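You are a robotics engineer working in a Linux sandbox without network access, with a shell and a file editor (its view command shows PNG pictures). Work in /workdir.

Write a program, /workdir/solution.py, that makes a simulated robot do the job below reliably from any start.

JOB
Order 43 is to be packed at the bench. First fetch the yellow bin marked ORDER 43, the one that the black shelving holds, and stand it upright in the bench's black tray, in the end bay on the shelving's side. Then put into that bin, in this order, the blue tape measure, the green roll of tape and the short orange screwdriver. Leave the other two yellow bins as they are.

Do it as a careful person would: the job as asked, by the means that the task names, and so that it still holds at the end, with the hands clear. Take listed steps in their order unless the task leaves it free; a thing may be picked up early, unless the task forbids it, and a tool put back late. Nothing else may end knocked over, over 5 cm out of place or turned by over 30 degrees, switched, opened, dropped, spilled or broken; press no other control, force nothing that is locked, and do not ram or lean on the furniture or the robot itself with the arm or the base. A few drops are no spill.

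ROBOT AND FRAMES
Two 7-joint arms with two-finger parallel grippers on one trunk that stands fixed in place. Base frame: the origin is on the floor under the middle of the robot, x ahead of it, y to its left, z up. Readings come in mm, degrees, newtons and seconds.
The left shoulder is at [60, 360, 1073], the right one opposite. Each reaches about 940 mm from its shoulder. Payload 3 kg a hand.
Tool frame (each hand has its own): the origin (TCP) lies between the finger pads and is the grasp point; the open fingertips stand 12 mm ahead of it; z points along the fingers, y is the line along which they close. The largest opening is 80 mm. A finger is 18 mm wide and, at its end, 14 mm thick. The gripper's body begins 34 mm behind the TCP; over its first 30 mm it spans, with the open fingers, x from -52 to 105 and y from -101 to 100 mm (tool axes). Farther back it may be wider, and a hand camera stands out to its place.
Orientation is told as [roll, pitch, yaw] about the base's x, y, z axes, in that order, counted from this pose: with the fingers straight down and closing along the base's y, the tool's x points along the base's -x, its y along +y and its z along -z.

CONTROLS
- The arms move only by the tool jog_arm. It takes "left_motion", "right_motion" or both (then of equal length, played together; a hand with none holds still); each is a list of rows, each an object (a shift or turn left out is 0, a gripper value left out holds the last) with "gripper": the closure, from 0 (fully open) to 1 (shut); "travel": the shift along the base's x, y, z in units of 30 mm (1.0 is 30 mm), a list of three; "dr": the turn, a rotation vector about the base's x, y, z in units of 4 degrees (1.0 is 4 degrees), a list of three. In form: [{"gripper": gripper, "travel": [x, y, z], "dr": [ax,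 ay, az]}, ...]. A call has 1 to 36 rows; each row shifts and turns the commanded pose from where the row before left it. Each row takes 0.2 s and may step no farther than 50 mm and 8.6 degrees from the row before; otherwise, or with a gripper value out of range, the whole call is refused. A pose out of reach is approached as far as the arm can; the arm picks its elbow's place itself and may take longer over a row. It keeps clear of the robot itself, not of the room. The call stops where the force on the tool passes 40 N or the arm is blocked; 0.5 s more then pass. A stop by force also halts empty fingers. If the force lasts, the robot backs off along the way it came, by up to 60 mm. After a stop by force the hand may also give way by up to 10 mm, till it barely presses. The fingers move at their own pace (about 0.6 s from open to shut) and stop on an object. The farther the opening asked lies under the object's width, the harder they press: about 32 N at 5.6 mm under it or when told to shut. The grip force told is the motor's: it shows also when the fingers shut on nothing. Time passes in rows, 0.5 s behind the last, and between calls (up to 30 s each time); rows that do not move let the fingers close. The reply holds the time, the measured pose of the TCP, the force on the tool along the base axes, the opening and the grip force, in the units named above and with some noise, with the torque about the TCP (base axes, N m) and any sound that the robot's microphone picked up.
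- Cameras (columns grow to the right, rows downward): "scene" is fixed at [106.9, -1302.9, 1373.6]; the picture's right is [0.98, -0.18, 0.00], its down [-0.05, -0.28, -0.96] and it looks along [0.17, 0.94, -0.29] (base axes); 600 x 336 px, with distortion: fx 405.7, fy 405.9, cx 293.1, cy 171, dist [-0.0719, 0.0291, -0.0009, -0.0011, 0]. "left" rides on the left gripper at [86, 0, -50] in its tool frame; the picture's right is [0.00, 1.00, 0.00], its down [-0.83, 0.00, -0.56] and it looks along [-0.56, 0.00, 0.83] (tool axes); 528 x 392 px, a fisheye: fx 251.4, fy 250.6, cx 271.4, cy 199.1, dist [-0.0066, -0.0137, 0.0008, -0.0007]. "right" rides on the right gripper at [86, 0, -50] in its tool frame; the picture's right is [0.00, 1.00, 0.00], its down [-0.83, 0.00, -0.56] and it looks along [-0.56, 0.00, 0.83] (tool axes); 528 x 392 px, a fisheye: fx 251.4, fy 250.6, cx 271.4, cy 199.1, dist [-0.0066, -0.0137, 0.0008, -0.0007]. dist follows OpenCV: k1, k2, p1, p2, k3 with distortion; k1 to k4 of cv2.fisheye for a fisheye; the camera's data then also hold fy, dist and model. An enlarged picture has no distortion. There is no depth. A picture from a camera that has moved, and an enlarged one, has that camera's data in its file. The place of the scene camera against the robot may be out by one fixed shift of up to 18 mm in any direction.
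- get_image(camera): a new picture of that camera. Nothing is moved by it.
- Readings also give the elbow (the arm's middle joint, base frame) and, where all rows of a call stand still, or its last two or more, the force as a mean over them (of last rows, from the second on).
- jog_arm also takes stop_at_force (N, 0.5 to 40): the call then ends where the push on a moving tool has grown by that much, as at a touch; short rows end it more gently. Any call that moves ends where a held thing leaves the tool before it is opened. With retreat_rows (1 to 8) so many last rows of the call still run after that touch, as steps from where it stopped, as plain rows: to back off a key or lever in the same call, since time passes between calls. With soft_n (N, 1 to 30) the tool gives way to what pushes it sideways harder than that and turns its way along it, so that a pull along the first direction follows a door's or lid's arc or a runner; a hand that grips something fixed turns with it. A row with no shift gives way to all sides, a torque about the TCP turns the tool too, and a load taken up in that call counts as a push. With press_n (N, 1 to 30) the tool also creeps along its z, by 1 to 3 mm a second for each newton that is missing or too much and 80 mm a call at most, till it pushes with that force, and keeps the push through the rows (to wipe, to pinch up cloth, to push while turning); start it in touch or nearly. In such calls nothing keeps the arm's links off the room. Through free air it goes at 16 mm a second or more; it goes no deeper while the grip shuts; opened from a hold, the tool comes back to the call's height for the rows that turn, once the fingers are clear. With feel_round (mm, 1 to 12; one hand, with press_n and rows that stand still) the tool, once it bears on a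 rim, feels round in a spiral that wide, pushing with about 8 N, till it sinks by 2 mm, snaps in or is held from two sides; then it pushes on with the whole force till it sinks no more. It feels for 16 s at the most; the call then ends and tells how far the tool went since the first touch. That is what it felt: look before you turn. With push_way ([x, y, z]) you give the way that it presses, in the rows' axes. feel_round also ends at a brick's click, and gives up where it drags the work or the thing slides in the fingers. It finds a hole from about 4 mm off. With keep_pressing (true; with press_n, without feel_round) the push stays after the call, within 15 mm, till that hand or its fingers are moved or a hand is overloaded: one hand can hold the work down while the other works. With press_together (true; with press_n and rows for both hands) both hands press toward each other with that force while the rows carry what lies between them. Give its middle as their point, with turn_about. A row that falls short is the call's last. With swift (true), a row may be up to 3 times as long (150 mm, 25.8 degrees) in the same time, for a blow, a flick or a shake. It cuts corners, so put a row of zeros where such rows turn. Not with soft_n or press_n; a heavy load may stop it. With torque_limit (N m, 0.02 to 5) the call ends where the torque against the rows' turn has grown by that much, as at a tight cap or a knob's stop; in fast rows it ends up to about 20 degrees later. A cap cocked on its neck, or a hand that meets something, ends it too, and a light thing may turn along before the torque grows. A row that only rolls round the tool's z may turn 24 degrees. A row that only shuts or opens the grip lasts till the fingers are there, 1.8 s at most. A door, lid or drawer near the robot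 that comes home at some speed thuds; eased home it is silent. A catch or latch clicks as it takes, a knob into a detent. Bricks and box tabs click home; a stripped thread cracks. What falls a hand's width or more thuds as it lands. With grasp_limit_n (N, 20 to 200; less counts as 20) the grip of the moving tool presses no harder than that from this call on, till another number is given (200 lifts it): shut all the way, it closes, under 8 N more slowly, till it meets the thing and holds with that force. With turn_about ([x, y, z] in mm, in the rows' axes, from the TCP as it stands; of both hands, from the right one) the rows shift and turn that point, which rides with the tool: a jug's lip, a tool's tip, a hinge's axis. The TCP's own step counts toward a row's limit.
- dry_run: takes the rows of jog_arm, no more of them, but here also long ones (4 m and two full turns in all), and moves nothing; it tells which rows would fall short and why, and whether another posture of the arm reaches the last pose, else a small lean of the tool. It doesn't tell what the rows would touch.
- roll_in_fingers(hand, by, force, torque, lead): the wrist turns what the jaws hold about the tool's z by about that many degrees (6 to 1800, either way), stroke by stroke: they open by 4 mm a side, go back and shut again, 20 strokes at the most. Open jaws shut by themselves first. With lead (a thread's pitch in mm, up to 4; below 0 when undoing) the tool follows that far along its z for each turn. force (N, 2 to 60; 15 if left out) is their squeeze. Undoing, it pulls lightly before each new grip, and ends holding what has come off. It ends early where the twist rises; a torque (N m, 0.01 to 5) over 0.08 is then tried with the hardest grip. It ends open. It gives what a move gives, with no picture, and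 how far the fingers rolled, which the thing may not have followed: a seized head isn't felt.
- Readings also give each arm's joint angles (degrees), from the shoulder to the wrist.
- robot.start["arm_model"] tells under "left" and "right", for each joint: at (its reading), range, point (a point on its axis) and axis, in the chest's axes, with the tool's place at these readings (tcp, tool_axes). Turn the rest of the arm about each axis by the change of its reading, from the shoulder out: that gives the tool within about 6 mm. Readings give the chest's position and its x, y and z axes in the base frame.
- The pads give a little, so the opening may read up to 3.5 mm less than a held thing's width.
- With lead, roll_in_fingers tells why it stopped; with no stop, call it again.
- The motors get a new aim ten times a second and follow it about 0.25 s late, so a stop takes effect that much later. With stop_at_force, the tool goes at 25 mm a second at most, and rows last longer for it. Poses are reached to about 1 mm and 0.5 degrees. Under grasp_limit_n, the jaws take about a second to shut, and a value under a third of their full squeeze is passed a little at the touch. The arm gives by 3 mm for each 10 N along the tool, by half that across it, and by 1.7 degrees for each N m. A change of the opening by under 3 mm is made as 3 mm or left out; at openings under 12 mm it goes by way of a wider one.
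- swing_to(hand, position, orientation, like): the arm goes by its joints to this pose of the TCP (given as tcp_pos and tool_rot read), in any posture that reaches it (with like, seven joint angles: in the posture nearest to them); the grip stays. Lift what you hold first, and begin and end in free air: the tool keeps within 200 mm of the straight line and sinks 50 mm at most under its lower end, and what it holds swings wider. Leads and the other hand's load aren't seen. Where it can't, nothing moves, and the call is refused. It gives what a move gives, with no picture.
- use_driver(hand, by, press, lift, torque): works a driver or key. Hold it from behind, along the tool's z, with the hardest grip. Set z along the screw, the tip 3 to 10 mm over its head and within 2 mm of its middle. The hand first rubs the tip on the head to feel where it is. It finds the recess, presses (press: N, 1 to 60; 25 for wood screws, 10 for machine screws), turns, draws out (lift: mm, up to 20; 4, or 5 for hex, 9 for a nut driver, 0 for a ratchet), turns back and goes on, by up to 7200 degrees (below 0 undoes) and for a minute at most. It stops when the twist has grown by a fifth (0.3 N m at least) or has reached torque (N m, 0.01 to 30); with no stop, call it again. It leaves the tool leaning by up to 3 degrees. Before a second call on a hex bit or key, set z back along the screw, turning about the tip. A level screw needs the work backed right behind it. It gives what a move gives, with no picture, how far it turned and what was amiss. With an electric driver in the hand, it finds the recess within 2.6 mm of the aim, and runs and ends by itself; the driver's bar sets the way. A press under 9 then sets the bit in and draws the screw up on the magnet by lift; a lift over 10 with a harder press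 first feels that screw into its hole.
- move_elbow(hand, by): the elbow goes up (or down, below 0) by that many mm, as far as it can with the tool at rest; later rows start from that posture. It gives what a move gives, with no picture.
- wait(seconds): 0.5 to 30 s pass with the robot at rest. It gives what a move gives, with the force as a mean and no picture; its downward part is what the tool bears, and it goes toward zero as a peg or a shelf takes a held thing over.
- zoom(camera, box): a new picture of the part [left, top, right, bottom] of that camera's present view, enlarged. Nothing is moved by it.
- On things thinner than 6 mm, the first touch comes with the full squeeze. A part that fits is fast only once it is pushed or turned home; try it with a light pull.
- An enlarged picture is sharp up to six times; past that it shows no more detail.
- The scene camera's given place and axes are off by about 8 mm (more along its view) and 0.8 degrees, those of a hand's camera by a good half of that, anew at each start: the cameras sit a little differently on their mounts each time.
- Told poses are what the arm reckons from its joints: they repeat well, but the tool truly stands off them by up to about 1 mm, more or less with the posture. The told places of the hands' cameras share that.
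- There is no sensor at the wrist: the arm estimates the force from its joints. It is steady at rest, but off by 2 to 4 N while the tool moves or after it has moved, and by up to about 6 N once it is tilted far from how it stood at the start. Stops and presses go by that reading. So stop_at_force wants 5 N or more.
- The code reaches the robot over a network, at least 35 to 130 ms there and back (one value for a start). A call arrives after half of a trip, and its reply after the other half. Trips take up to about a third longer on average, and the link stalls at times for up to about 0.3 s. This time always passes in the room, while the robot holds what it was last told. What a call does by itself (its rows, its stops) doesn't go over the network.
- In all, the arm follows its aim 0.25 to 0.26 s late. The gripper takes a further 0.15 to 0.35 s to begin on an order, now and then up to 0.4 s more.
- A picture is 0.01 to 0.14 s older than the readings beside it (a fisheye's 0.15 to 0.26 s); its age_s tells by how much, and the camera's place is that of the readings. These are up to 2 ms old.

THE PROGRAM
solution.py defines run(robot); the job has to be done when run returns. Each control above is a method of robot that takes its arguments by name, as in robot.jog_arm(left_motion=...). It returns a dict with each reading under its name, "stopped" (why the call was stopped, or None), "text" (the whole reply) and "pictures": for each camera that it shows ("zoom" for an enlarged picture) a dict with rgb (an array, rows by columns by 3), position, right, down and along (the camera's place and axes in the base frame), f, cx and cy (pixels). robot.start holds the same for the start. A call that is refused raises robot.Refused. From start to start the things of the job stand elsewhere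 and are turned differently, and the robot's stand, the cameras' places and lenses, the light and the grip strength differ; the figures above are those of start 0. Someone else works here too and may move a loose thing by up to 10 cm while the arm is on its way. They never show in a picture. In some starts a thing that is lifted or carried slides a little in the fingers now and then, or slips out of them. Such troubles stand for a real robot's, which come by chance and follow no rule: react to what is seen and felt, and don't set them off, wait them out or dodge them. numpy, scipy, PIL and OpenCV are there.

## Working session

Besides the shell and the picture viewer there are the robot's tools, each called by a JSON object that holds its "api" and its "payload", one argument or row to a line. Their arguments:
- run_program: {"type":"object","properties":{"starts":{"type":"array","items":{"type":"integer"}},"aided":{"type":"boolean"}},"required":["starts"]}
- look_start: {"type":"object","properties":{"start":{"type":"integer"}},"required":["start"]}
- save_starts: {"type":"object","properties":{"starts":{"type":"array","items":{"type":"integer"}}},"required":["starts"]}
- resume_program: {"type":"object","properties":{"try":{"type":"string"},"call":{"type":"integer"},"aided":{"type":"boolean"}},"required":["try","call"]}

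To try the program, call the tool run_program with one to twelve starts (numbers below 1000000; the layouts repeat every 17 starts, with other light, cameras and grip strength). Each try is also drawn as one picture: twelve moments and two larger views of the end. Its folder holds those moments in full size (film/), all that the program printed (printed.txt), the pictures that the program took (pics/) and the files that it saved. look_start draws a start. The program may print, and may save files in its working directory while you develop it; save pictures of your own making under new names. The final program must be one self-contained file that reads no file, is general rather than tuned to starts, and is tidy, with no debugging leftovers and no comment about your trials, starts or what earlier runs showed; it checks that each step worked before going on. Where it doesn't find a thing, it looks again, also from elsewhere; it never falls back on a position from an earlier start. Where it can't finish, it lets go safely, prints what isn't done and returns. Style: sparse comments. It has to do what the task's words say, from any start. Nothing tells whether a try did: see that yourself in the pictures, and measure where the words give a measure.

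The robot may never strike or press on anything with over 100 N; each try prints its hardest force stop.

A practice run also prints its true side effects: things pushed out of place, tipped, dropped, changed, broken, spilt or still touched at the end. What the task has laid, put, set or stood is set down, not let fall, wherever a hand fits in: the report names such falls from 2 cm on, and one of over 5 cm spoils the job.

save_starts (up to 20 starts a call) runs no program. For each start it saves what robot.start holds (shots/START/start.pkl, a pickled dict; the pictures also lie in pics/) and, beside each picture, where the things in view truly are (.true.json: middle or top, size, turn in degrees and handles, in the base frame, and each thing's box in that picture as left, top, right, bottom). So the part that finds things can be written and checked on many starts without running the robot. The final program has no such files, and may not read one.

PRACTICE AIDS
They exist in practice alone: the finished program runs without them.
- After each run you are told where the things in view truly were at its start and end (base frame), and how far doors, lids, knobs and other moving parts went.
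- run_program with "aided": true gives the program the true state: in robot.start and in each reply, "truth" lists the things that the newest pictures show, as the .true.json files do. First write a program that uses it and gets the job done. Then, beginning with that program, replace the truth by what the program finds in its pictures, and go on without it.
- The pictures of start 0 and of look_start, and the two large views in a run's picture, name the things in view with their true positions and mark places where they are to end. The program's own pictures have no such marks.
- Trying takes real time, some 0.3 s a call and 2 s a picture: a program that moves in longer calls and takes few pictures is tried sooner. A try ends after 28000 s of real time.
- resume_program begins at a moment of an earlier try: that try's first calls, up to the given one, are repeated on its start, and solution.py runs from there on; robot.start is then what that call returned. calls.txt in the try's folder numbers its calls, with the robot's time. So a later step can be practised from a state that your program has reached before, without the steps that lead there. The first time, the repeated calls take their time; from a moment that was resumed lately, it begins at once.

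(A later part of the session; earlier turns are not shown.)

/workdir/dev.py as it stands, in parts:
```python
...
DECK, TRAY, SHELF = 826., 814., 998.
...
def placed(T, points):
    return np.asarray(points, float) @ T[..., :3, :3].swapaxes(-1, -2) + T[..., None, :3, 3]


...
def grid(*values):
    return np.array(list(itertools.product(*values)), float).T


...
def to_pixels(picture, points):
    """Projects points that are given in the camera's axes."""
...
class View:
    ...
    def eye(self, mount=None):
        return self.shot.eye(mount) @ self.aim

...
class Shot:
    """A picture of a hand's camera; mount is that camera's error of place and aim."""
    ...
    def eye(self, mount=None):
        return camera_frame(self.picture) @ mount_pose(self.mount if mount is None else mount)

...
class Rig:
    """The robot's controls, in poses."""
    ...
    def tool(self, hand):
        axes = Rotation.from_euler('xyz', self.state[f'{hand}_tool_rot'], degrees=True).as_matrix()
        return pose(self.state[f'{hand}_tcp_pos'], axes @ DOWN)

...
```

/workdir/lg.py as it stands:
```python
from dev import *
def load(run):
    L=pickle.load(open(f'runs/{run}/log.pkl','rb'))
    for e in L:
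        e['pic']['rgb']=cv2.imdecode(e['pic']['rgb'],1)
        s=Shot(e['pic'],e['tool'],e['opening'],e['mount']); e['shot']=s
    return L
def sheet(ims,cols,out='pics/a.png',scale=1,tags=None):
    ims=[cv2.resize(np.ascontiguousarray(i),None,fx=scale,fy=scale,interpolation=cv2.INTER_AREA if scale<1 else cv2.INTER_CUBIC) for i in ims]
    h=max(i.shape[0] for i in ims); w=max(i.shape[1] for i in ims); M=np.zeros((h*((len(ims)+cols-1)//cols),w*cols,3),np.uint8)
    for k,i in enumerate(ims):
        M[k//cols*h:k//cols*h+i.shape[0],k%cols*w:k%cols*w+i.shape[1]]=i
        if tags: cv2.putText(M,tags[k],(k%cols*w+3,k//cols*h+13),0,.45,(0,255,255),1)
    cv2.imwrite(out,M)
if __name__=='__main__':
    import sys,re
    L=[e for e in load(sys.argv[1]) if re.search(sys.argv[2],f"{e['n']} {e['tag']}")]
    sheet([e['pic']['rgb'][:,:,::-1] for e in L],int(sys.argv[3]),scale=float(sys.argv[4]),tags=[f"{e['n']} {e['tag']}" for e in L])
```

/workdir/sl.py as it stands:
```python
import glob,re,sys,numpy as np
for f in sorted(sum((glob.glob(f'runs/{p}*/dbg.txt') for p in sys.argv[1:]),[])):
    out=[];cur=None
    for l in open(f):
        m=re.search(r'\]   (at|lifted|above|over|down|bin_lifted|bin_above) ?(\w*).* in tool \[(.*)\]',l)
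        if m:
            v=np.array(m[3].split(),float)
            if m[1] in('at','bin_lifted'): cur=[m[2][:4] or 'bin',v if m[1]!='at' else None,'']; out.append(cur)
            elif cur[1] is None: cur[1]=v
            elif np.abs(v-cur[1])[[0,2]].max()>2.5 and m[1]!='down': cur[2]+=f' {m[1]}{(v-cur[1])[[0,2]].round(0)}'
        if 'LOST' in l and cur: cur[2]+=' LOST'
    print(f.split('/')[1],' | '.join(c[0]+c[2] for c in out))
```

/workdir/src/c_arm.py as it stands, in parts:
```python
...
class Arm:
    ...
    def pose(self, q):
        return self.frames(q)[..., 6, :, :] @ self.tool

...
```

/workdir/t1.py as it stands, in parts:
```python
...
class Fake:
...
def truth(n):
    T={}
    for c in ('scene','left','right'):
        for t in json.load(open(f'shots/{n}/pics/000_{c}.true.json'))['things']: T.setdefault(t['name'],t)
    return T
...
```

```bash
cd /workdir; head -40 runs/017_start13/dbg.txt | cut -c1-220; cat runs/017_start13/printed.txt | head; ls runs/017_start13
```

```text
[12s c6] pair [420.5  -7.5 814. ] 0.27 0.97
[27s c18] mount right [ 1.9  0.3 -2.3  0.1  0.3  0.5] 0.97
[27s c18] bay [ 433.3 -257.4    0. ] (([418.9 -85.6 814. ] 0.66) ([420.8  81.8 814. ] 0.15))
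[37s c23] seen bin [ 120.2 -783.6  998. ] -89.5 rest 0 fit 0.97 err [ 0.2 -0.6] -0.5 tilt 0
[41s c26] seen bin [ 119.9 -783.8  998. ] -89.6 rest 0 fit 0.97 err [-0.1 -0.8] -0.6 tilt 0
[44s c29] seen bin [ 120.4 -783.9  998. ] -89.4 rest 0 fit 0.98 err [ 0.4 -0.9] -0.4 tilt 0
[51s c32] bin grip 2.90 41.60
[54s c35]   bin_lifted true (120.00 -789.00 1119.00) -179.00 tilt 10 foot 1032.00 in tool [   0.5 -119.2   41.3] w 2.90
[61s c40]   bin_above true (454.00 -253.00 1037.00) 91.00 tilt 12 foot 943.00 in tool [   4.9 -108.1   71.8] w 6.10
[67s c43] >> jog_arm stopped in row 5 (right hand): TOUCH; 
[68s c43] lowered right above goal [-0.   1.1 17.9] expected 10
[81s c51] seen bin [ 442.2 -252.3  814. ] 178.8 rest 0 fit 0.99 err [ 0.2 -0.3] -0.2 tilt 0
[89s c56] seen tape measure [ 710.5 -162.3  826. ] 26.9 rest 0 fit 0.79 err [ 1.5 -1.3] -1.1 tilt 1
[89s c56] seen roll of tape [840.2 178.6 826. ] 29.0 rest 0 fit 0.79 err [ 1.2 -0.4] -0.0 tilt 0
[89s c56] seen screwdriver [897.   20.4 826. ] 156.6 rest 0 fit 0.78 err [-1.  -2.6] 0.6 tilt 0
[89s c56] pick tape measure right True cost 2.17 [ 710.5 -162.3  878. ] [26.9 10.   0. ] [19.  38.3 -2.  76.2 -0.4 75.3 -9.5]
[93s c59] seen tape measure [ 710.5 -162.7  826. ] 27.2 rest 0 fit 0.76 err [ 1.5 -1.7] -0.8 tilt 1
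[93s c59] pick tape measure right True cost 0.13 [ 710.5 -162.7  878. ] [27.2 10.   0. ] [19.  38.3 -2.1 76.3 -0.4 75.3 -9.7]
[96s c62] seen tape measure [ 710.9 -162.6  826. ] 28.0 rest 0 fit 0.68 err [ 1.9 -1.6] 0.0 tilt 1
[96s c62] pick tape measure right True cost 0.47 [ 710.9 -162.6  878. ] [28. 10.  0.] [ 19.2  38.3  -2.2  76.2  -0.5  75.3 -10.5]
[103s c66]   at tape measure true (709.00 -161.00 859.00) 28.00 tilt 1 foot 826.00 in tool [-1.7  1.5 19. ] w 80.00
[105s c67] grip 31.90 41.90
[105s c68] >> jog_arm stopped in row 7 (right hand): the held thing left the tool; the commanded pose is now the measured one
[107s c68] LOST [ 713.5 -161.6  917.6]
[113s c73] seen tape measure [ 717.4 -159.6  826. ] 28.0 rest 0 fit 0.80 err [ 0.4 -0.6] -1.0 tilt 1
[113s c73] seen roll of tape [839.9 178.2 826. ] 16.8 rest 0 fit 0.77 err [ 0.9 -0.8] -0.0 tilt 0
[113s c73] seen screwdriver [896.7  20.  826. ] 157.7 rest 0 fit 0.77 err [-1.3 -3. ] 1.7 tilt 0
[113s c73] pick tape measure right True cost 2.22 [ 717.4 -159.6  878. ] [28. 10.  0.] [ 19.1  40.   -2.1  73.4  -0.5  76.5 -10.4]
[117s c76] seen tape measure [ 718.3 -160.   826. ] 28.7 rest 0 fit 0.66 err [ 1.3 -1. ] -0.3 tilt 1
[117s c76] pick tape measure right True cost 0.35 [ 718.3 -160.   878. ] [28.7 10.   0. ] [ 19.2  40.1  -2.2  73.2  -0.5  76.5 -11.2]
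[120s c79] seen tape measure [ 718.6 -159.6  826. ] 28.8 rest 0 fit 0.67 err [ 1.6 -0.6] -0.2 tilt 1
[120s c79] pick tape measure right True cost 0.63 [ 718.6 -159.6  878. ] [28.8 10.   0. ] [ 19.2  40.2  -2.2  73.1  -0.5  76.6 -11.2]
[127s c83]   at tape measure true (717.00 -159.00 859.00) 29.00 tilt 1 foot 826.00 in tool [-1.9  0.5 18.7] w 80.00
[129s c84] grip 31.90 41.90
[132s c87]   lifted tape measure true (718.00 -160.00 899.00) 29.00 tilt 1 foot 865.00 in tool [-1.2  0.4 18.5] w 31.90
[139s c92] seen bin [ 442.8 -253.1  814. ] 178.9 rest 0 fit 0.98 err [ 0.8 -1.1] -0.1 tilt 0
[140s c94]   above tape measure true (367.00 -252.00 1003.00) 89.00 tilt 0 foot 970.00 in tool [-2.1  0.1 19. ] w 31.90
[140s c94] drop [[75. 16. 50.]] [88.9 10.   0. ] 5.82
[148s c98] >> jog_arm stopped in row 8 (right hand): TOUCH; 
[150s c98] lowered right above goal [0.3 0.4 6.6] expected 5.82
Order 43 is packed.
calls.txt
dbg.txt
film
film.png
log.pkl
pics
printed.txt
solution.py
```

```bash
cd /workdir; python3 lg.py 017_start13 'bin_' 2 1; python3 sl.py 012 013 014 015 016 017; grep -h bin_ runs/01[2-7]*/dbg.txt | cut -c1-150
```

```text
013_start0 true | tape LOST | tape | roll | scre | scre | scre
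013_start1 true | tape
013_start2 true | tape | roll | roll | scre | scre
013_start8 true | tape | roll | scre | scre | scre | scre
015_start1 
017_start1 true | tape | tape LOST | tape
017_start12 true | tape | tape | roll LOST | roll | scre
017_start13 true bin_above[ 4. 30.] | tape LOST | tape | roll | roll | scre | scre LOST | scre
017_start16 true | tape | tape | roll LOST | roll LOST | roll above[-3.  5.] | scre | scre
017_start3 true | tape | tape | roll LOST | roll LOST | roll above[3. 1.] | scre | scre
017_start9 true | tape | tape | roll | scre | scre
[49s c35]   bin_lifted true (170.00 -788.00 1118.00) -179.00 tilt 10 foot 1032.00 in tool [  -0.9 -119.4   41.9] w 2.90
[56s c40]   bin_above true (491.00 -258.00 1068.00) 90.00 tilt 0 foot 1003.00 in tool [  -0.  -119.3   41.7] w 2.90
[51s c36]   bin_lifted true (172.00 -789.00 1119.00) -179.00 tilt 10 foot 1033.00 in tool [  -0.4 -118.9   41.8] w 2.90
[59s c41]   bin_above true (491.00 -258.00 1068.00) 90.00 tilt 1 foot 1003.00 in tool [  -1.2 -119.7   41.3] w 2.90
[55s c36]   bin_lifted true (121.00 -839.00 1118.00) -179.00 tilt 10 foot 1032.00 in tool [   3.2 -119.4   41.3] w 2.80
[63s c41]   bin_above true (444.00 -304.00 1069.00) 90.00 tilt 0 foot 1005.00 in tool [   0.9 -118.9   41.1] w 2.80
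[53s c36]   bin_lifted true (120.00 -838.00 1118.00) -179.00 tilt 10 foot 1032.00 in tool [  -0.4 -119.1   41.4] w 2.80
[61s c41]   bin_above true (443.00 -305.00 1068.00) 90.00 tilt 1 foot 1003.00 in tool [   0.4 -119.3   41.2] w 2.80
[51s c36]   bin_lifted true (171.00 -789.00 1119.00) -179.00 tilt 10 foot 1033.00 in tool [  -0.9 -119.2   41.7] w 2.90
[59s c41]   bin_above true (491.00 -258.00 1067.00) 90.00 tilt 1 foot 1002.00 in tool [  -1.3 -119.8   42. ] w 2.90
[55s c36]   bin_lifted true (119.00 -837.00 1117.00) -180.00 tilt 10 foot 1032.00 in tool [  -0.8 -119.9   42.9] w 3.00
[63s c41]   bin_above true (442.00 -306.00 1067.00) 90.00 tilt 1 foot 1002.00 in tool [  -0.5 -119.5   42.3] w 3.00
[54s c35]   bin_lifted true (120.00 -789.00 1119.00) -179.00 tilt 10 foot 1032.00 in tool [   0.5 -119.2   41.3] w 2.90
[61s c40]   bin_above true (454.00 -253.00 1037.00) 91.00 tilt 12 foot 943.00 in tool [   4.9 -108.1   71.8] w 6.10
[54s c36]   bin_lifted true (168.00 -790.00 1119.00) -180.00 tilt 10 foot 1033.00 in tool [   1.  -119.3   41.8] w 2.90
[61s c41]   bin_above true (492.00 -256.00 1068.00) 90.00 tilt 1 foot 1002.00 in tool [   0.8 -120.    40.9] w 2.90
[54s c36]   bin_lifted true (119.00 -839.00 1118.00) -179.00 tilt 10 foot 1033.00 in tool [   1.9 -119.8   41.7] w 2.90
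[61s c41]   bin_above true (443.00 -307.00 1068.00) 90.00 tilt 1 foot 1002.00 in tool [   0.6 -118.5   40.9] w 2.90
[53s c36]   bin_lifted true (120.00 -839.00 1119.00) -179.00 tilt 10 foot 1033.00 in tool [   2.5 -119.5   41.5] w 2.90
[61s c41]   bin_above true (443.00 -305.00 1068.00) 90.00 tilt 0 foot 1004.00 in tool [   1.7 -119.7   41.9] w 2.90
```

View /workdir/pics/a.png

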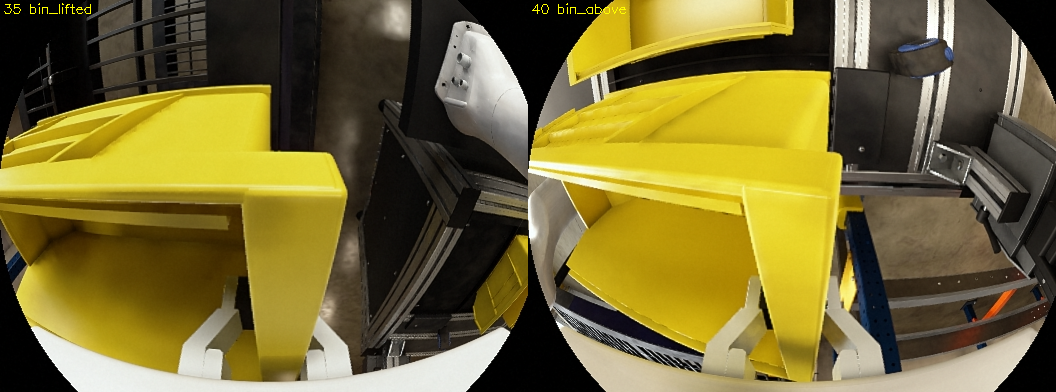

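```bash
cd /workdir; grep -E 'pick|handover|seen (roll|scre)' runs/017_start13/dbg.txt | sed -n '12,50p' | cut -c1-170; cat cs.py
```

```text
[192s c128] seen roll of tape [836.  176.7 826. ] 76.7 rest 0 fit 0.80 err [-3.  -2.3] -0.0 tilt 0
[192s c128] pick roll of tape left False cost 0.17 [837.6 178.5 845.1] [-133.3   10.     0. ] [  15.7   52.1    0.5   60.3  -10.4   63.3 -113. ]
[196s c131] seen roll of tape [835.7 176.7 826. ] 89.5 rest 0 fit 0.82 err [-3.3 -2.3] -0.0 tilt 0
[196s c131] pick roll of tape left False cost 0.31 [837.2 178.5 845.1] [-130.5   10.     0. ] [  16.    52.7    0.1   59.3  -10.2   64.3 -110.3]
[205s c136] handover [784.9 134.4 845.1] [-130.5   10.     0. ]
[220s c147] pick roll of tape right True cost 4.58 [783.2 132.5 845.3] [-140.5   25.     0. ] [  40.7   52.1  -10.    69.2   16.3   35.  -194.7]
[234s c156] seen roll of tape [786.4 132.5 826. ] 79.0 rest 0 fit 0.81 err [ 0.4 -2.5] -0.0 tilt 0
[234s c156] pick roll of tape right True cost 3.08 [786.3 132.4 845.3] [-141.   25.    0.] [  40.8   52.7  -10.4   68.1   16.4   35.5 -194.1]
[238s c159] seen roll of tape [786.  132.9 826. ] 21.5 rest 0 fit 0.82 err [ 0.  -2.1] -0.0 tilt 0
[238s c159] pick roll of tape right True cost 3.70 [785.9 132.7 845.3] [-138.5   25.    -0. ] [  39.7   52.7   -9.2   67.8   16.9   35.9 -197.4]
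[280s c189] pick screwdriver left False cost 17.46 [898.6  19.3 845. ] [157.7  40.    0. ] [  19.1   52.4    3.3   77.8   -7.7    9.9 -175. ]
[294s c197] seen screwdriver [877.8  84.6 826. ] 167.7 rest 0 fit 0.81 err [-3.2 -2.4] 4.7 tilt 22
[294s c197] pick screwdriver left False cost 3.85 [903.2  79.1 845. ] [167.7  40.    0. ] [  21.7   49.3   -4.5   83.2  -10.7    8.  -162.2]
[298s c201] seen screwdriver [877.4  85.7 826. ] 166.9 rest 0 fit 0.83 err [-3.6 -1.3] 3.9 tilt 22
[298s c201] pick screwdriver left False cost 3.21 [902.8  79.8 845. ] [166.9  40.    0. ] [  20.6   49.2   -3.3   83.4  -11.2    7.8 -163.1]
[302s c204] seen screwdriver [877.7  86.  826. ] 165.9 rest 0 fit 0.80 err [-3.3 -1. ] 2.9 tilt 22
[302s c204] pick screwdriver left False cost 3.55 [903.   79.7 845. ] [165.9  40.    0. ] [  19.4   49.2   -1.9   83.4  -11.5    7.7 -164.5]
[311s c209] handover [750.5  67.6 845. ] [105.9  40.    0. ]
[335s c223] pick screwdriver right True cost 5.04 [750.5  67.6 845. ] [105.9 -15.    0. ] [ 25.5  60.2   3.1  46.3  12.7  71.1 -82.8]
[348s c232] seen screwdriver [747.8  86.8 826. ] 107.1 rest 0 fit 0.88 err [-0.2 -4.2] 2.1 tilt 22
[348s c232] pick screwdriver left False cost 2.53 [755.4  61.9 845. ] [-72.9  10.    0. ] [ 28.   58.   -4.4  47.5  -3.7  81.4 -46.7]
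[362s c241] seen screwdriver [745.   86.9 826. ] 108.1 rest 0 fit 0.84 err [-3.  -4.1] 3.1 tilt 22
[362s c241] pick screwdriver left False cost 0.27 [753.   62.2 845. ] [-71.9  10.    0. ] [ 28.1  57.2  -4.4  48.9  -3.6  80.9 -45.7]
[366s c244] seen screwdriver [745.  87. 826.] 107.4 rest 0 fit 0.84 err [-3. -4.] 2.4 tilt 22
[366s c244] pick screwdriver right True cost 5.33 [752.8  62.2 845. ] [107.4 -15.    0. ] [ 25.   61.1   3.3  44.6  12.5  72.4 -84.5]
[380s c253] seen screwdriver [747.5  86.8 826. ] 107.8 rest 0 fit 0.89 err [-0.5 -4.2] 2.8 tilt 22
[380s c253] pick screwdriver left False cost 2.53 [755.4  62.1 845. ] [-72.2  10.    0. ] [ 28.   58.2  -4.4  47.2  -3.6  81.6 -46.1]
[394s c262] seen screwdriver [745.2  87.1 826. ] 108.1 rest 0 fit 0.85 err [-2.8 -3.9] 3.1 tilt 22
[394s c262] pick screwdriver left False cost 0.13 [753.2  62.4 845. ] [-71.9  10.    0. ] [ 28.1  57.3  -4.4  48.8  -3.6  80.9 -45.7]
[398s c265] seen screwdriver [745.   86.8 826. ] 107.7 rest 0 fit 0.84 err [-3.  -4.2] 2.7 tilt 22
[398s c265] pick screwdriver right True cost 5.46 [753.  62. 845.] [107.7 -15.    0. ] [ 25.   61.3   3.3  44.1  12.5  72.6 -84.7]
[413s c274] seen screwdriver [747.4  86.8 826. ] 107.7 rest 0 fit 0.88 err [-0.6 -4.2] 2.7 tilt 22
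[413s c274] pick screwdriver left False cost 2.53 [755.3  62.  845. ] [-72.3  10.    0. ] [ 28.   58.1  -4.4  47.3  -3.6  81.5 -46.1]
[429s c284] seen screwdriver [745.1  86.9 826. ] 108.0 rest 0 fit 0.85 err [-2.9 -4.1] 3.0 tilt 22
[429s c284] pick screwdriver left False cost 0.23 [753.1  62.2 845. ] [-72.  10.   0.] [ 28.1  57.3  -4.4  48.8  -3.6  80.9 -45.7]
[433s c287] seen screwdriver [745.3  86.8 826. ] 107.3 rest 0 fit 0.83 err [-2.7 -4.2] 2.3 tilt 22
[445s c295] seen screwdriver [747.3  87.7 826. ] 107.0 rest 0 fit 0.81 err [-0.7 -3.3] 2.0 tilt 22
[445s c295] pick screwdriver left False cost 2.53 [754.9  62.8 845. ] [-73.  10.   0.] [ 28.   57.6  -4.4  48.3  -3.7  81.  -46.8]
[458s c303] seen screwdriver [745.  87. 826.] 107.8 rest 0 fit 0.85 err [-3. -4.] 2.8 tilt 22
from lg import *
import glob,os
def px(sh,pts):
    loc=placed(np.linalg.inv(sh.eye()),pts); u,v=to_pixels(sh.picture,loc)
    ok=(loc[:,2]>.55*np.linalg.norm(loc,axis=1))&(u>0)&(u<527)&(v>0)&(v<255)
    return u[ok].astype(int),v[ok].astype(int)
for d in sorted(glob.glob('runs/01[2-9]*/log.pkl')+glob.glob('runs/0[2-9]*/log.pkl')):
    run=d.split('/')[1]; L=load(run); M=[];B=[]
    for e in L:
        if e['bay'] is None or not e['tag'].startswith(('seen tape','seen roll','seen scr','cal')): continue
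        sh=e['shot']; rgb=cv2.GaussianBlur(e['pic']['rgb'].astype(np.float32),(0,0),.7); hsv=cv2.cvtColor(rgb,cv2.COLOR_RGB2HSV)
        u,v=px(sh,placed(e['bay'],grid(np.arange(260,470,8),np.arange(520,680,8),[DECK]).T))
        if len(u)>100: 
            h=hsv[v,u]; M.append(np.r_[np.percentile(h[:,0],[50,95]),np.percentile(h[:,1],[50,95])*100,np.median(h[:,2])])
        t=[t for t in e['truth'] or [] if t['name']=='tape measure']
        if t and e['tag'].startswith('seen tape') and t[0]['tilt']<5:
            c=np.array(t[0]['centre']); u,v=px(sh,c+grid(*[np.arange(-30,31,1.5)]*2,[-20,0,20,30]).T)
            h=hsv[v,u]; h=h[(h[:,0]>200)&(h[:,0]<250)&(h[:,1]*h[:,2]>12)]
            if len(h)>30:
                ch=h[:,1]*h[:,2]; h=h[ch>np.percentile(ch,60)]; B.append(np.r_[np.percentile(h[:,0],[5,50]),np.percentile(h[:,1],[5,50])*100,np.median(h[:,2])])
    if M and B:
        M=np.array(M);B=np.array(B); print(run,'mat h50,h95,s50,s95,v',np.median(M,0).round(),'max s',M[:,2:4].max(0).round(),'| tape h5,h50,s5,s50,v',np.median(B,0).round(),'min s',B[:,2:4].min(0).round())
```

{"api": "save_starts", "payload": {
  "starts": [100,101,102,103,104,105,106,107,108,109,110,111,112,113,114,115,116,117,118,119]
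}}

```text
shots/100: start.pkl, pics/000_scene.true.json, pics/000_right.true.json, pics/000_left.true.json
shots/101: start.pkl, pics/000_scene.true.json, pics/000_right.true.json, pics/000_left.true.json
shots/102: start.pkl, pics/000_scene.true.json, pics/000_right.true.json, pics/000_left.true.json
shots/103: start.pkl, pics/000_scene.true.json, pics/000_right.true.json, pics/000_left.true.json
shots/104: start.pkl, pics/000_scene.true.json, pics/000_right.true.json, pics/000_left.true.json
shots/105: start.pkl, pics/000_scene.true.json, pics/000_right.true.json, pics/000_left.true.json
shots/106: start.pkl, pics/000_scene.true.json, pics/000_right.true.json, pics/000_left.true.json
shots/107: start.pkl, pics/000_scene.true.json, pics/000_right.true.json, pics/000_left.true.json
shots/108: start.pkl, pics/000_scene.true.json, pics/000_right.true.json, pics/000_left.true.json
shots/109: start.pkl, pics/000_scene.true.json, pics/000_right.true.json, pics/000_left.true.json
shots/110: start.pkl, pics/000_scene.true.json, pics/000_right.true.json, pics/000_left.true.json
shots/111: start.pkl, pics/000_scene.true.json, pics/000_right.true.json, pics/000_left.true.json
shots/112: start.pkl, pics/000_scene.true.json, pics/000_right.true.json, pics/000_left.true.json
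shots/113: start.pkl, pics/000_scene.true.json, pics/000_right.true.json, pics/000_left.true.json
shots/114: start.pkl, pics/000_scene.true.json, pics/000_right.true.json, pics/000_left.true.json
shots/115: start.pkl, pics/000_scene.true.json, pics/000_right.true.json, pics/000_left.true.json
shots/116: start.pkl, pics/000_scene.true.json, pics/000_right.true.json, pics/000_left.true.json
shots/117: start.pkl, pics/000_scene.true.json, pics/000_right.true.json, pics/000_left.true.json
shots/118: start.pkl, pics/000_scene.true.json, pics/000_right.true.json, pics/000_left.true.json
shots/119: start.pkl, pics/000_scene.true.json, pics/000_right.true.json, pics/000_left.true.json
```

{"api": "save_starts", "payload": {
  "starts": [120,121,122,123,124,125,126,127,128,129,130,131,132,133,134,135,136,137,138,139]
}}

```text
shots/120: start.pkl, pics/000_scene.true.json, pics/000_right.true.json, pics/000_left.true.json
shots/121: start.pkl, pics/000_scene.true.json, pics/000_right.true.json, pics/000_left.true.json
shots/122: start.pkl, pics/000_scene.true.json, pics/000_right.true.json, pics/000_left.true.json
shots/123: start.pkl, pics/000_scene.true.json, pics/000_right.true.json, pics/000_left.true.json
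shots/124: start.pkl, pics/000_scene.true.json, pics/000_right.true.json, pics/000_left.true.json
shots/125: start.pkl, pics/000_scene.true.json, pics/000_right.true.json, pics/000_left.true.json
shots/126: start.pkl, pics/000_scene.true.json, pics/000_right.true.json, pics/000_left.true.json
shots/127: start.pkl, pics/000_scene.true.json, pics/000_right.true.json, pics/000_left.true.json
shots/128: start.pkl, pics/000_scene.true.json, pics/000_right.true.json, pics/000_left.true.json
shots/129: start.pkl, pics/000_scene.true.json, pics/000_right.true.json, pics/000_left.true.json
shots/130: start.pkl, pics/000_scene.true.json, pics/000_right.true.json, pics/000_left.true.json
shots/131: start.pkl, pics/000_scene.true.json, pics/000_right.true.json, pics/000_left.true.json
shots/132: start.pkl, pics/000_scene.true.json, pics/000_right.true.json, pics/000_left.true.json
shots/133: start.pkl, pics/000_scene.true.json, pics/000_right.true.json, pics/000_left.true.json
shots/134: start.pkl, pics/000_scene.true.json, pics/000_right.true.json, pics/000_left.true.json
shots/135: start.pkl, pics/000_scene.true.json, pics/000_right.true.json, pics/000_left.true.json
shots/136: start.pkl, pics/000_scene.true.json, pics/000_right.true.json, pics/000_left.true.json
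shots/137: start.pkl, pics/000_scene.true.json, pics/000_right.true.json, pics/000_left.true.json
shots/138: start.pkl, pics/000_scene.true.json, pics/000_right.true.json, pics/000_left.true.json
shots/139: start.pkl, pics/000_scene.true.json, pics/000_right.true.json, pics/000_left.true.json
```

{"api": "save_starts", "payload": {
  "starts": [140,141,142,143,144,145,146,147,148,149,150,151,152,153,154,155,156,157,158,159]
}}

```text
shots/140: start.pkl, pics/000_scene.true.json, pics/000_right.true.json, pics/000_left.true.json
shots/141: start.pkl, pics/000_scene.true.json, pics/000_right.true.json, pics/000_left.true.json
shots/142: start.pkl, pics/000_scene.true.json, pics/000_right.true.json, pics/000_left.true.json
shots/143: start.pkl, pics/000_scene.true.json, pics/000_right.true.json, pics/000_left.true.json
shots/144: start.pkl, pics/000_scene.true.json, pics/000_right.true.json, pics/000_left.true.json
shots/145: start.pkl, pics/000_scene.true.json, pics/000_right.true.json, pics/000_left.true.json
shots/146: start.pkl, pics/000_scene.true.json, pics/000_right.true.json, pics/000_left.true.json
shots/147: start.pkl, pics/000_scene.true.json, pics/000_right.true.json, pics/000_left.true.json
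shots/148: start.pkl, pics/000_scene.true.json, pics/000_right.true.json, pics/000_left.true.json
shots/149: start.pkl, pics/000_scene.true.json, pics/000_right.true.json, pics/000_left.true.json
shots/150: start.pkl, pics/000_scene.true.json, pics/000_right.true.json, pics/000_left.true.json
shots/151: start.pkl, pics/000_scene.true.json, pics/000_right.true.json, pics/000_left.true.json
shots/152: start.pkl, pics/000_scene.true.json, pics/000_right.true.json, pics/000_left.true.json
shots/153: start.pkl, pics/000_scene.true.json, pics/000_right.true.json, pics/000_left.true.json
shots/154: start.pkl, pics/000_scene.true.json, pics/000_right.true.json, pics/000_left.true.json
shots/155: start.pkl, pics/000_scene.true.json, pics/000_right.true.json, pics/000_left.true.json
shots/156: start.pkl, pics/000_scene.true.json, pics/000_right.true.json, pics/000_left.true.json
shots/157: start.pkl, pics/000_scene.true.json, pics/000_right.true.json, pics/000_left.true.json
shots/158: start.pkl, pics/000_scene.true.json, pics/000_right.true.json, pics/000_left.true.json
shots/159: start.pkl, pics/000_scene.true.json, pics/000_right.true.json, pics/000_left.true.json
```

```bash
cd /workdir; cat > t7.py <<'E'
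from t1 import *
from lg import sheet
import sys
ims=[];tags=[]
for n in range(100,160):
    st=Fake(n).start; T=truth(n); bay=np.array(T['right tray bay']['top'])*[1,1,0]
    o=f"{n} L{n%17} bay {bay[:2]}"
    for k in ('tape measure','insulating tape','stubby screwdriver'):
        t=T.get(k); o+=f" | {(np.array(t['centre'])-bay)[:2]} {t['yaw']}" if t else ' | none'
    if n<122: print(o)
    ims.append(st['pictures']['left']['rgb'][:,:,::-1]); tags.append(str(n))
sheet(ims[:30],6,'pics/a.png',.5,tags[:30]); sheet(ims[30:],6,'pics/b.png',.5,tags[30:])
E
python3 t7.py
```

```text
100 L15 bay [ 433. -306.] | [198. 116.] -148.0 | [244. 279.] -33.0 | [430. 223.] 120.0
101 L16 bay [ 483. -256.] | [204. 106.] 103.0 | [399. 435.] 3.0 | [198. 253.] 98.0
102 L0 bay [ 483. -256.] | [406. 139.] 85.0 | [354. 273.] -8.0 | [238. 428.] -127.0
103 L1 bay [ 483. -256.] | [423. 108.] 177.0 | [333.  51.] 103.0 | [247. 169.] -109.0
104 L2 bay [ 433. -306.] | [338. 230.] -138.0 | [399. 417.] -86.0 | [204. 359.] -7.0
105 L3 bay [ 433. -306.] | [379. 334.] 2.0 | [370. 240.] 115.0 | [431. 451.] -135.0
106 L4 bay [ 433. -306.] | [210. 277.] 28.0 | [444. 243.] -63.0 | [398. 373.] 41.0
107 L5 bay [ 433. -306.] | [456. 177.] -168.0 | [472. 435.] 24.0 | [377. 256.] 81.0
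108 L6 bay [ 433. -306.] | [217. 116.] -160.0 | [399. 287.] 136.0 | [214. 259.] -127.0
109 L7 bay [ 483. -256.] | [198. 129.] 40.0 | [242. 266.] 47.0 | [428. 173.] -16.0
110 L8 bay [ 433. -306.] | [368. 255.] -85.0 | [234. 404.] 62.0 | [437. 330.] -116.0
111 L9 bay [ 433. -306.] | [410. 149.] 104.0 | [257. 245.] -9.0 | [449. 341.] -110.0
112 L10 bay [ 433. -306.] | [265.  70.] -84.0 | [232. 351.] 119.0 | [454. 287.] 58.0
113 L11 bay [ 433. -306.] | [295. 108.] -177.0 | [259. 335.] 5.0 | [428. 351.] 141.0
114 L12 bay [ 433. -306.] | [423.  87.] 92.0 | [434. 329.] -178.0 | [264. 248.] 60.0
115 L13 bay [ 433. -256.] | [276.  95.] 28.0 | [406. 435.] 117.0 | [465. 279.] 156.0
116 L14 bay [ 433. -306.] | [322. 299.] 28.0 | [435. 235.] -98.0 | [314. 226.] -6.0
117 L15 bay [ 433. -306.] | [198. 116.] -148.0 | [244. 279.] -33.0 | [430. 223.] 120.0
118 L16 bay [ 483. -256.] | [204. 106.] 103.0 | [399. 435.] 3.0 | [198. 253.] 98.0
119 L0 bay [ 483. -256.] | [406. 139.] 85.0 | [354. 273.] -8.0 | [238. 428.] -127.0
120 L1 bay [ 483. -256.] | [423. 108.] 177.0 | [333.  51.] 103.0 | [247. 169.] -109.0
121 L2 bay [ 433. -306.] | [338. 230.] -138.0 | [399. 417.] -86.0 | [204. 359.] -7.0
```

View /workdir/pics/a.png

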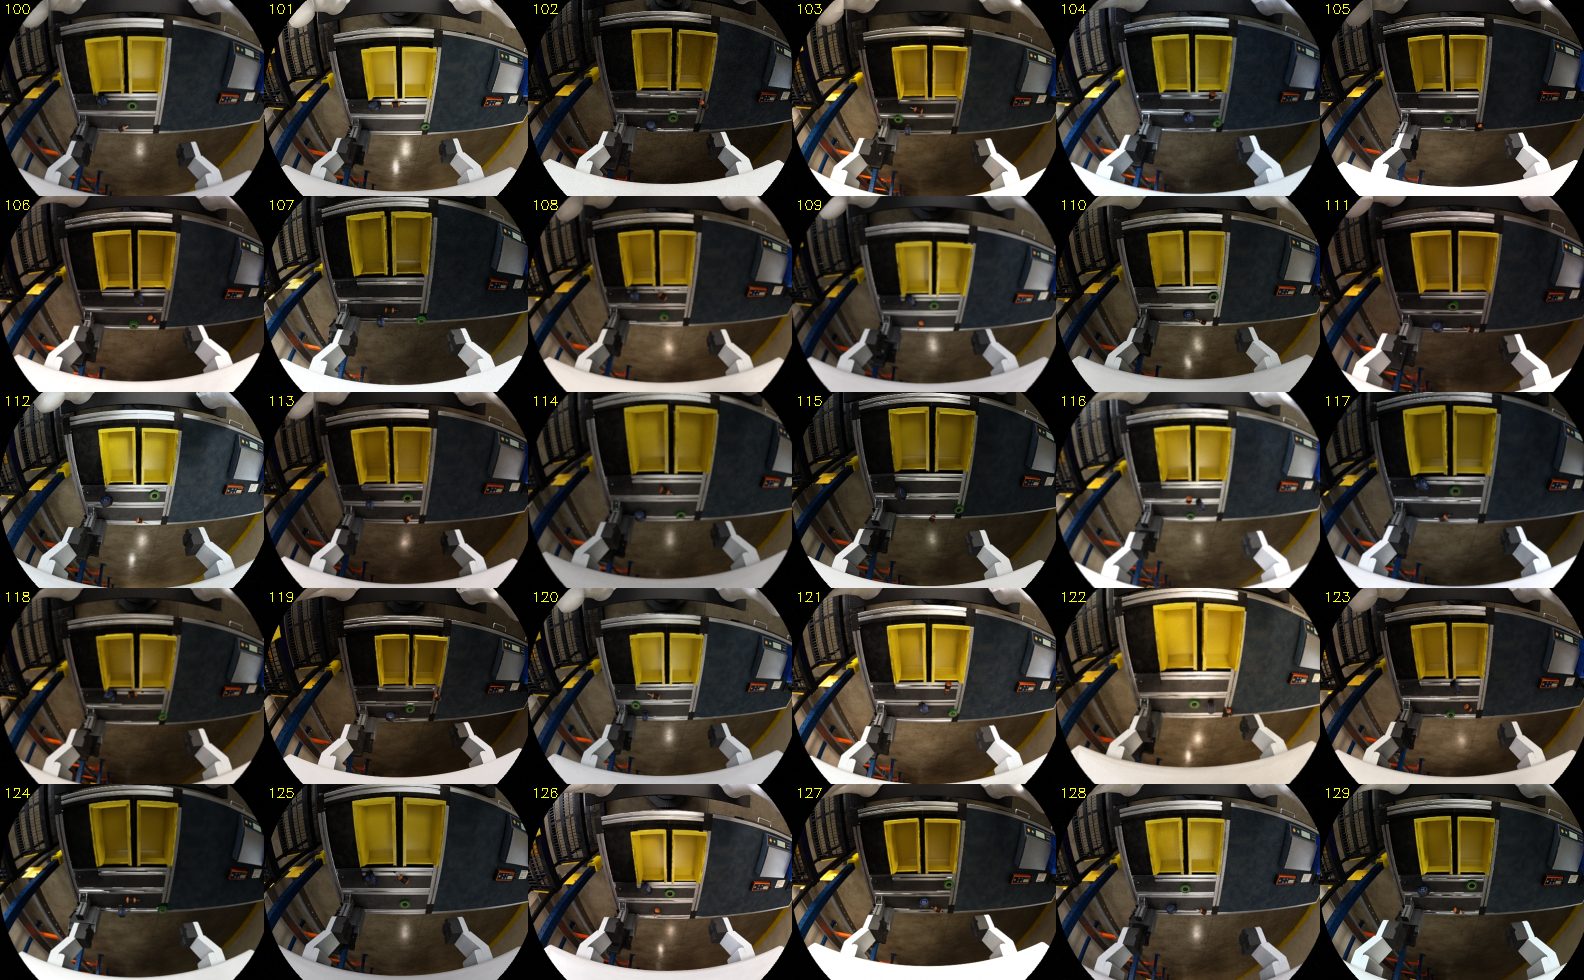

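```bash
cd /workdir; cat > t8.py <<'E'
from t1 import *
import sys
def px(sh,pts):
    loc=placed(np.linalg.inv(sh.eye()),pts); u,v=to_pixels(sh.picture,loc)
    ok=(loc[:,2]>.55*np.linalg.norm(loc,axis=1))&(u>0)&(u<527)&(v>0)&(v<280)
    return u[ok].astype(int),v[ok].astype(int)
def wb_palm(rgb):
    p=rgb[-45:,150:380].reshape(-1,3); p=p[(p.max(1)<248)&(p.min(1)>90)]
    return np.median(p/p.mean(1,keepdims=True),0) if len(p)>50 else np.ones(3)
def wb_bright(rgb,lo=110):
    p=rgb.reshape(-1,3); p=p[(p.max(1)<245)&(p.min(1)>lo)&(p.min(1)>.72*p.max(1))]
    return np.median(p/p.mean(1,keepdims=True),0)
def wb_grey(rgb): return wb_bright(rgb,25)
def hsv(c): return cv2.cvtColor(np.float32(c).reshape(1,-1,3),cv2.COLOR_RGB2HSV)[0]
R={}
for n in list(range(17))+list(range(100,160)):
    rig=Rig(Fake(n)); T=truth(n); bay=pose(np.array(T['right tray bay']['top'])*[1,1,0])
    for h in ('left','right'):
        sh=Shot(rig.state['pictures'][h],rig.tool(h),80,np.zeros(6)); rgb=cv2.GaussianBlur(sh.picture['rgb'].astype(np.float32),(0,0),.7)
        u,v=px(sh,placed(bay,grid(np.arange(60,400,8),np.arange(520,680,8),[DECK]).T))
        if len(u)<100: continue
        mat=np.median(rgb[v,u],0)
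        cols={'mat':mat}
        for k,name,(lo,hi) in (('tape','tape measure',(195,260)),('roll','insulating tape',(75,170)),('scr','stubby screwdriver',(0,35))):
            c=np.array(T[name]['centre']); u,v=px(sh,c+grid(*[np.arange(-26,27,2)]*2,[0,10]).T)
            if len(u)<50: continue
            p=np.unique(rgb[v,u],axis=0); q=hsv(p); m=(q[:,0]>lo)&(q[:,0]<hi); ch=q[:,1]*q[:,2]*m
            cols[k]=p[np.argsort(-ch)[:8]].mean(0)
        for f in (lambda r:np.ones(3),wb_palm,wb_bright,wb_grey):
            w=f(rgb)
            for k,c in cols.items(): R.setdefault((k,f.__name__),[]).append(np.r_[hsv(c/w)[0],np.ptp(c/w)])
for k in sorted(R):
    a=np.array(R[k])*[1,100,1,1]; print(k,len(a),*[f'{n} {np.percentile(a[:,i],[0,5,50,95,100]).round().astype(int)}' for i,n in enumerate('HSVC')])
E
python3 t8.py
```

```text
('mat', '<lambda>') 154 H [ 60 147 206 219 345] S [ 2  6 19 31 43] V [11 23 34 53 83] C [ 1  2  7 12 25]
('mat', 'wb_bright') 154 H [ 92 186 205 213 217] S [ 6 10 21 29 33] V [11 23 34 53 90] C [ 2  4  7 12 19]
('mat', 'wb_grey') 154 H [142 193 206 212 215] S [ 7 14 23 31 37] V [12 24 34 55 89] C [ 2  4  8 13 20]
('mat', 'wb_palm') 154 H [ 46 185 205 214 221] S [ 6 10 20 31 36] V [12 23 34 54 99] C [ 2  3  7 12 34]
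('roll', '<lambda>') 154 H [ 81  88 106 124 128] S [ 1 42 53 68 74] V [ 33  49  76 110 168] C [ 1 26 41 56 79]
('roll', 'wb_bright') 154 H [ 87  92 108 123 139] S [ 0 42 53 67 74] V [ 33  49  76 110 165] C [ 0 26 41 55 70]
('roll', 'wb_grey') 154 H [ 90  95 109 125 203] S [ 6 41 52 68 75] V [ 33  49  76 110 165] C [ 4 26 40 54 70]
('roll', 'wb_palm') 154 H [ 85  92 107 124 144] S [ 1 41 53 68 74] V [ 34  49  76 110 164] C [ 1 26 41 55 66]
('scr', '<lambda>') 154 H [ 13  18  20  23 256] S [ 5 51 66 73 76] V [ 39  80 144 187 220] C [  3  49  95 130 148]
('scr', 'wb_bright') 154 H [ 17  19  21  23 263] S [ 3 52 65 71 74] V [ 39  81 141 183 210] C [  2  49  91 121 127]
('scr', 'wb_grey') 154 H [ 16  19  21  23 237] S [ 4 50 64 71 73] V [ 40  80 139 179 210] C [  3  47  89 116 137]
('scr', 'wb_palm') 154 H [ 16  19  21  23 264] S [ 3 51 65 71 77] V [ 38  82 141 184 212] C [  2  49  93 121 155]
('tape', '<lambda>') 154 H [ 24 222 225 234 246] S [ 9 28 51 65 71] V [ 30  46  92 129 173] C [ 7 14 47 74 92]
('tape', 'wb_bright') 154 H [ 24 223 224 230 240] S [ 7 28 53 63 70] V [ 30  46  93 133 179] C [  7  13  51  74 107]
('tape', 'wb_grey') 154 H [ 24 223 224 228 236] S [10 28 54 65 71] V [ 30  47  95 133 185] C [  8  14  52  77 107]
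('tape', 'wb_palm') 154 H [ 23 222 224 230 243] S [ 6 28 53 64 71] V [ 30  46  93 129 189] C [  6  14  50  74 130]
```

```bash
cd /workdir; cat > t9.py <<'E'
from lg import *
import glob
def wb_bright(rgb,lo=110):
    p=rgb.reshape(-1,3).astype(float); p=p[(p.max(1)<245)&(p.min(1)>lo)&(p.min(1)>.72*p.max(1))]
    return np.median(p/p.mean(1,keepdims=True),0)
for d in sorted(glob.glob('runs/01[2-9]*/log.pkl')):
    run=d.split('/')[1]; L=[e for e in load(run) if e['hand']=='right']
    if not L: continue
    n=int(run.split('start')[1]); s=pickle.load(open(f'shots/{n}/start.pkl','rb'))['pictures']['right']['rgb']
    o=run
    for lo in (110,25):
        W=np.array([wb_bright(cv2.GaussianBlur(e['pic']['rgb'],(0,0),.7),lo) for e in L]); r=(W[:,0]-W[:,2])*100; w0=wb_bright(s,lo)
        o+=f" | start {(w0[0]-w0[2])*100:.0f} run {np.percentile(r,[0,25,50,75,100]).round()}"
    print(o)
E
python3 t9.py
```

```text
012_start14 | start 1 run [ 1.  3.  6.  7. 13.] | start 6 run [ 4.  8.  9. 11. 14.]
013_start0 | start -2 run [-2. -0.  0.  2.  4.] | start 2 run [0. 2. 4. 6. 8.]
013_start1 | start 5 run [ 5.  5.  8. 13. 14.] | start 8 run [ 7.  9. 14. 14. 16.]
013_start2 | start 3 run [ 3.  3.  6. 11. 13.] | start 4 run [ 6.  9. 11. 13. 19.]
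013_start8 | start 4 run [ 4.  7.  9. 12. 17.] | start 5 run [ 6.  9. 10. 13. 14.]
017_start1 | start 5 run [ 5.  7.  9. 12. 15.] | start 8 run [ 7. 10. 14. 15. 16.]
017_start12 | start -1 run [-2.  1.  2.  4.  9.] | start 1 run [-1.  3.  4.  6. 10.]
017_start13 | start 4 run [ 2.  7.  9. 12. 16.] | start 12 run [ 5. 14. 15. 17. 21.]
017_start16 | start 4 run [ 4.  7.  9. 10. 13.] | start 8 run [ 8. 10. 14. 15. 18.]
017_start3 | start -3 run [-8. -5. -3.  0.  5.] | start 9 run [-6.  0.  2.  3.  9.]
017_start9 | start 13 run [ 6. 10. 12. 14. 16.] | start 13 run [ 9. 13. 15. 17. 19.]
```

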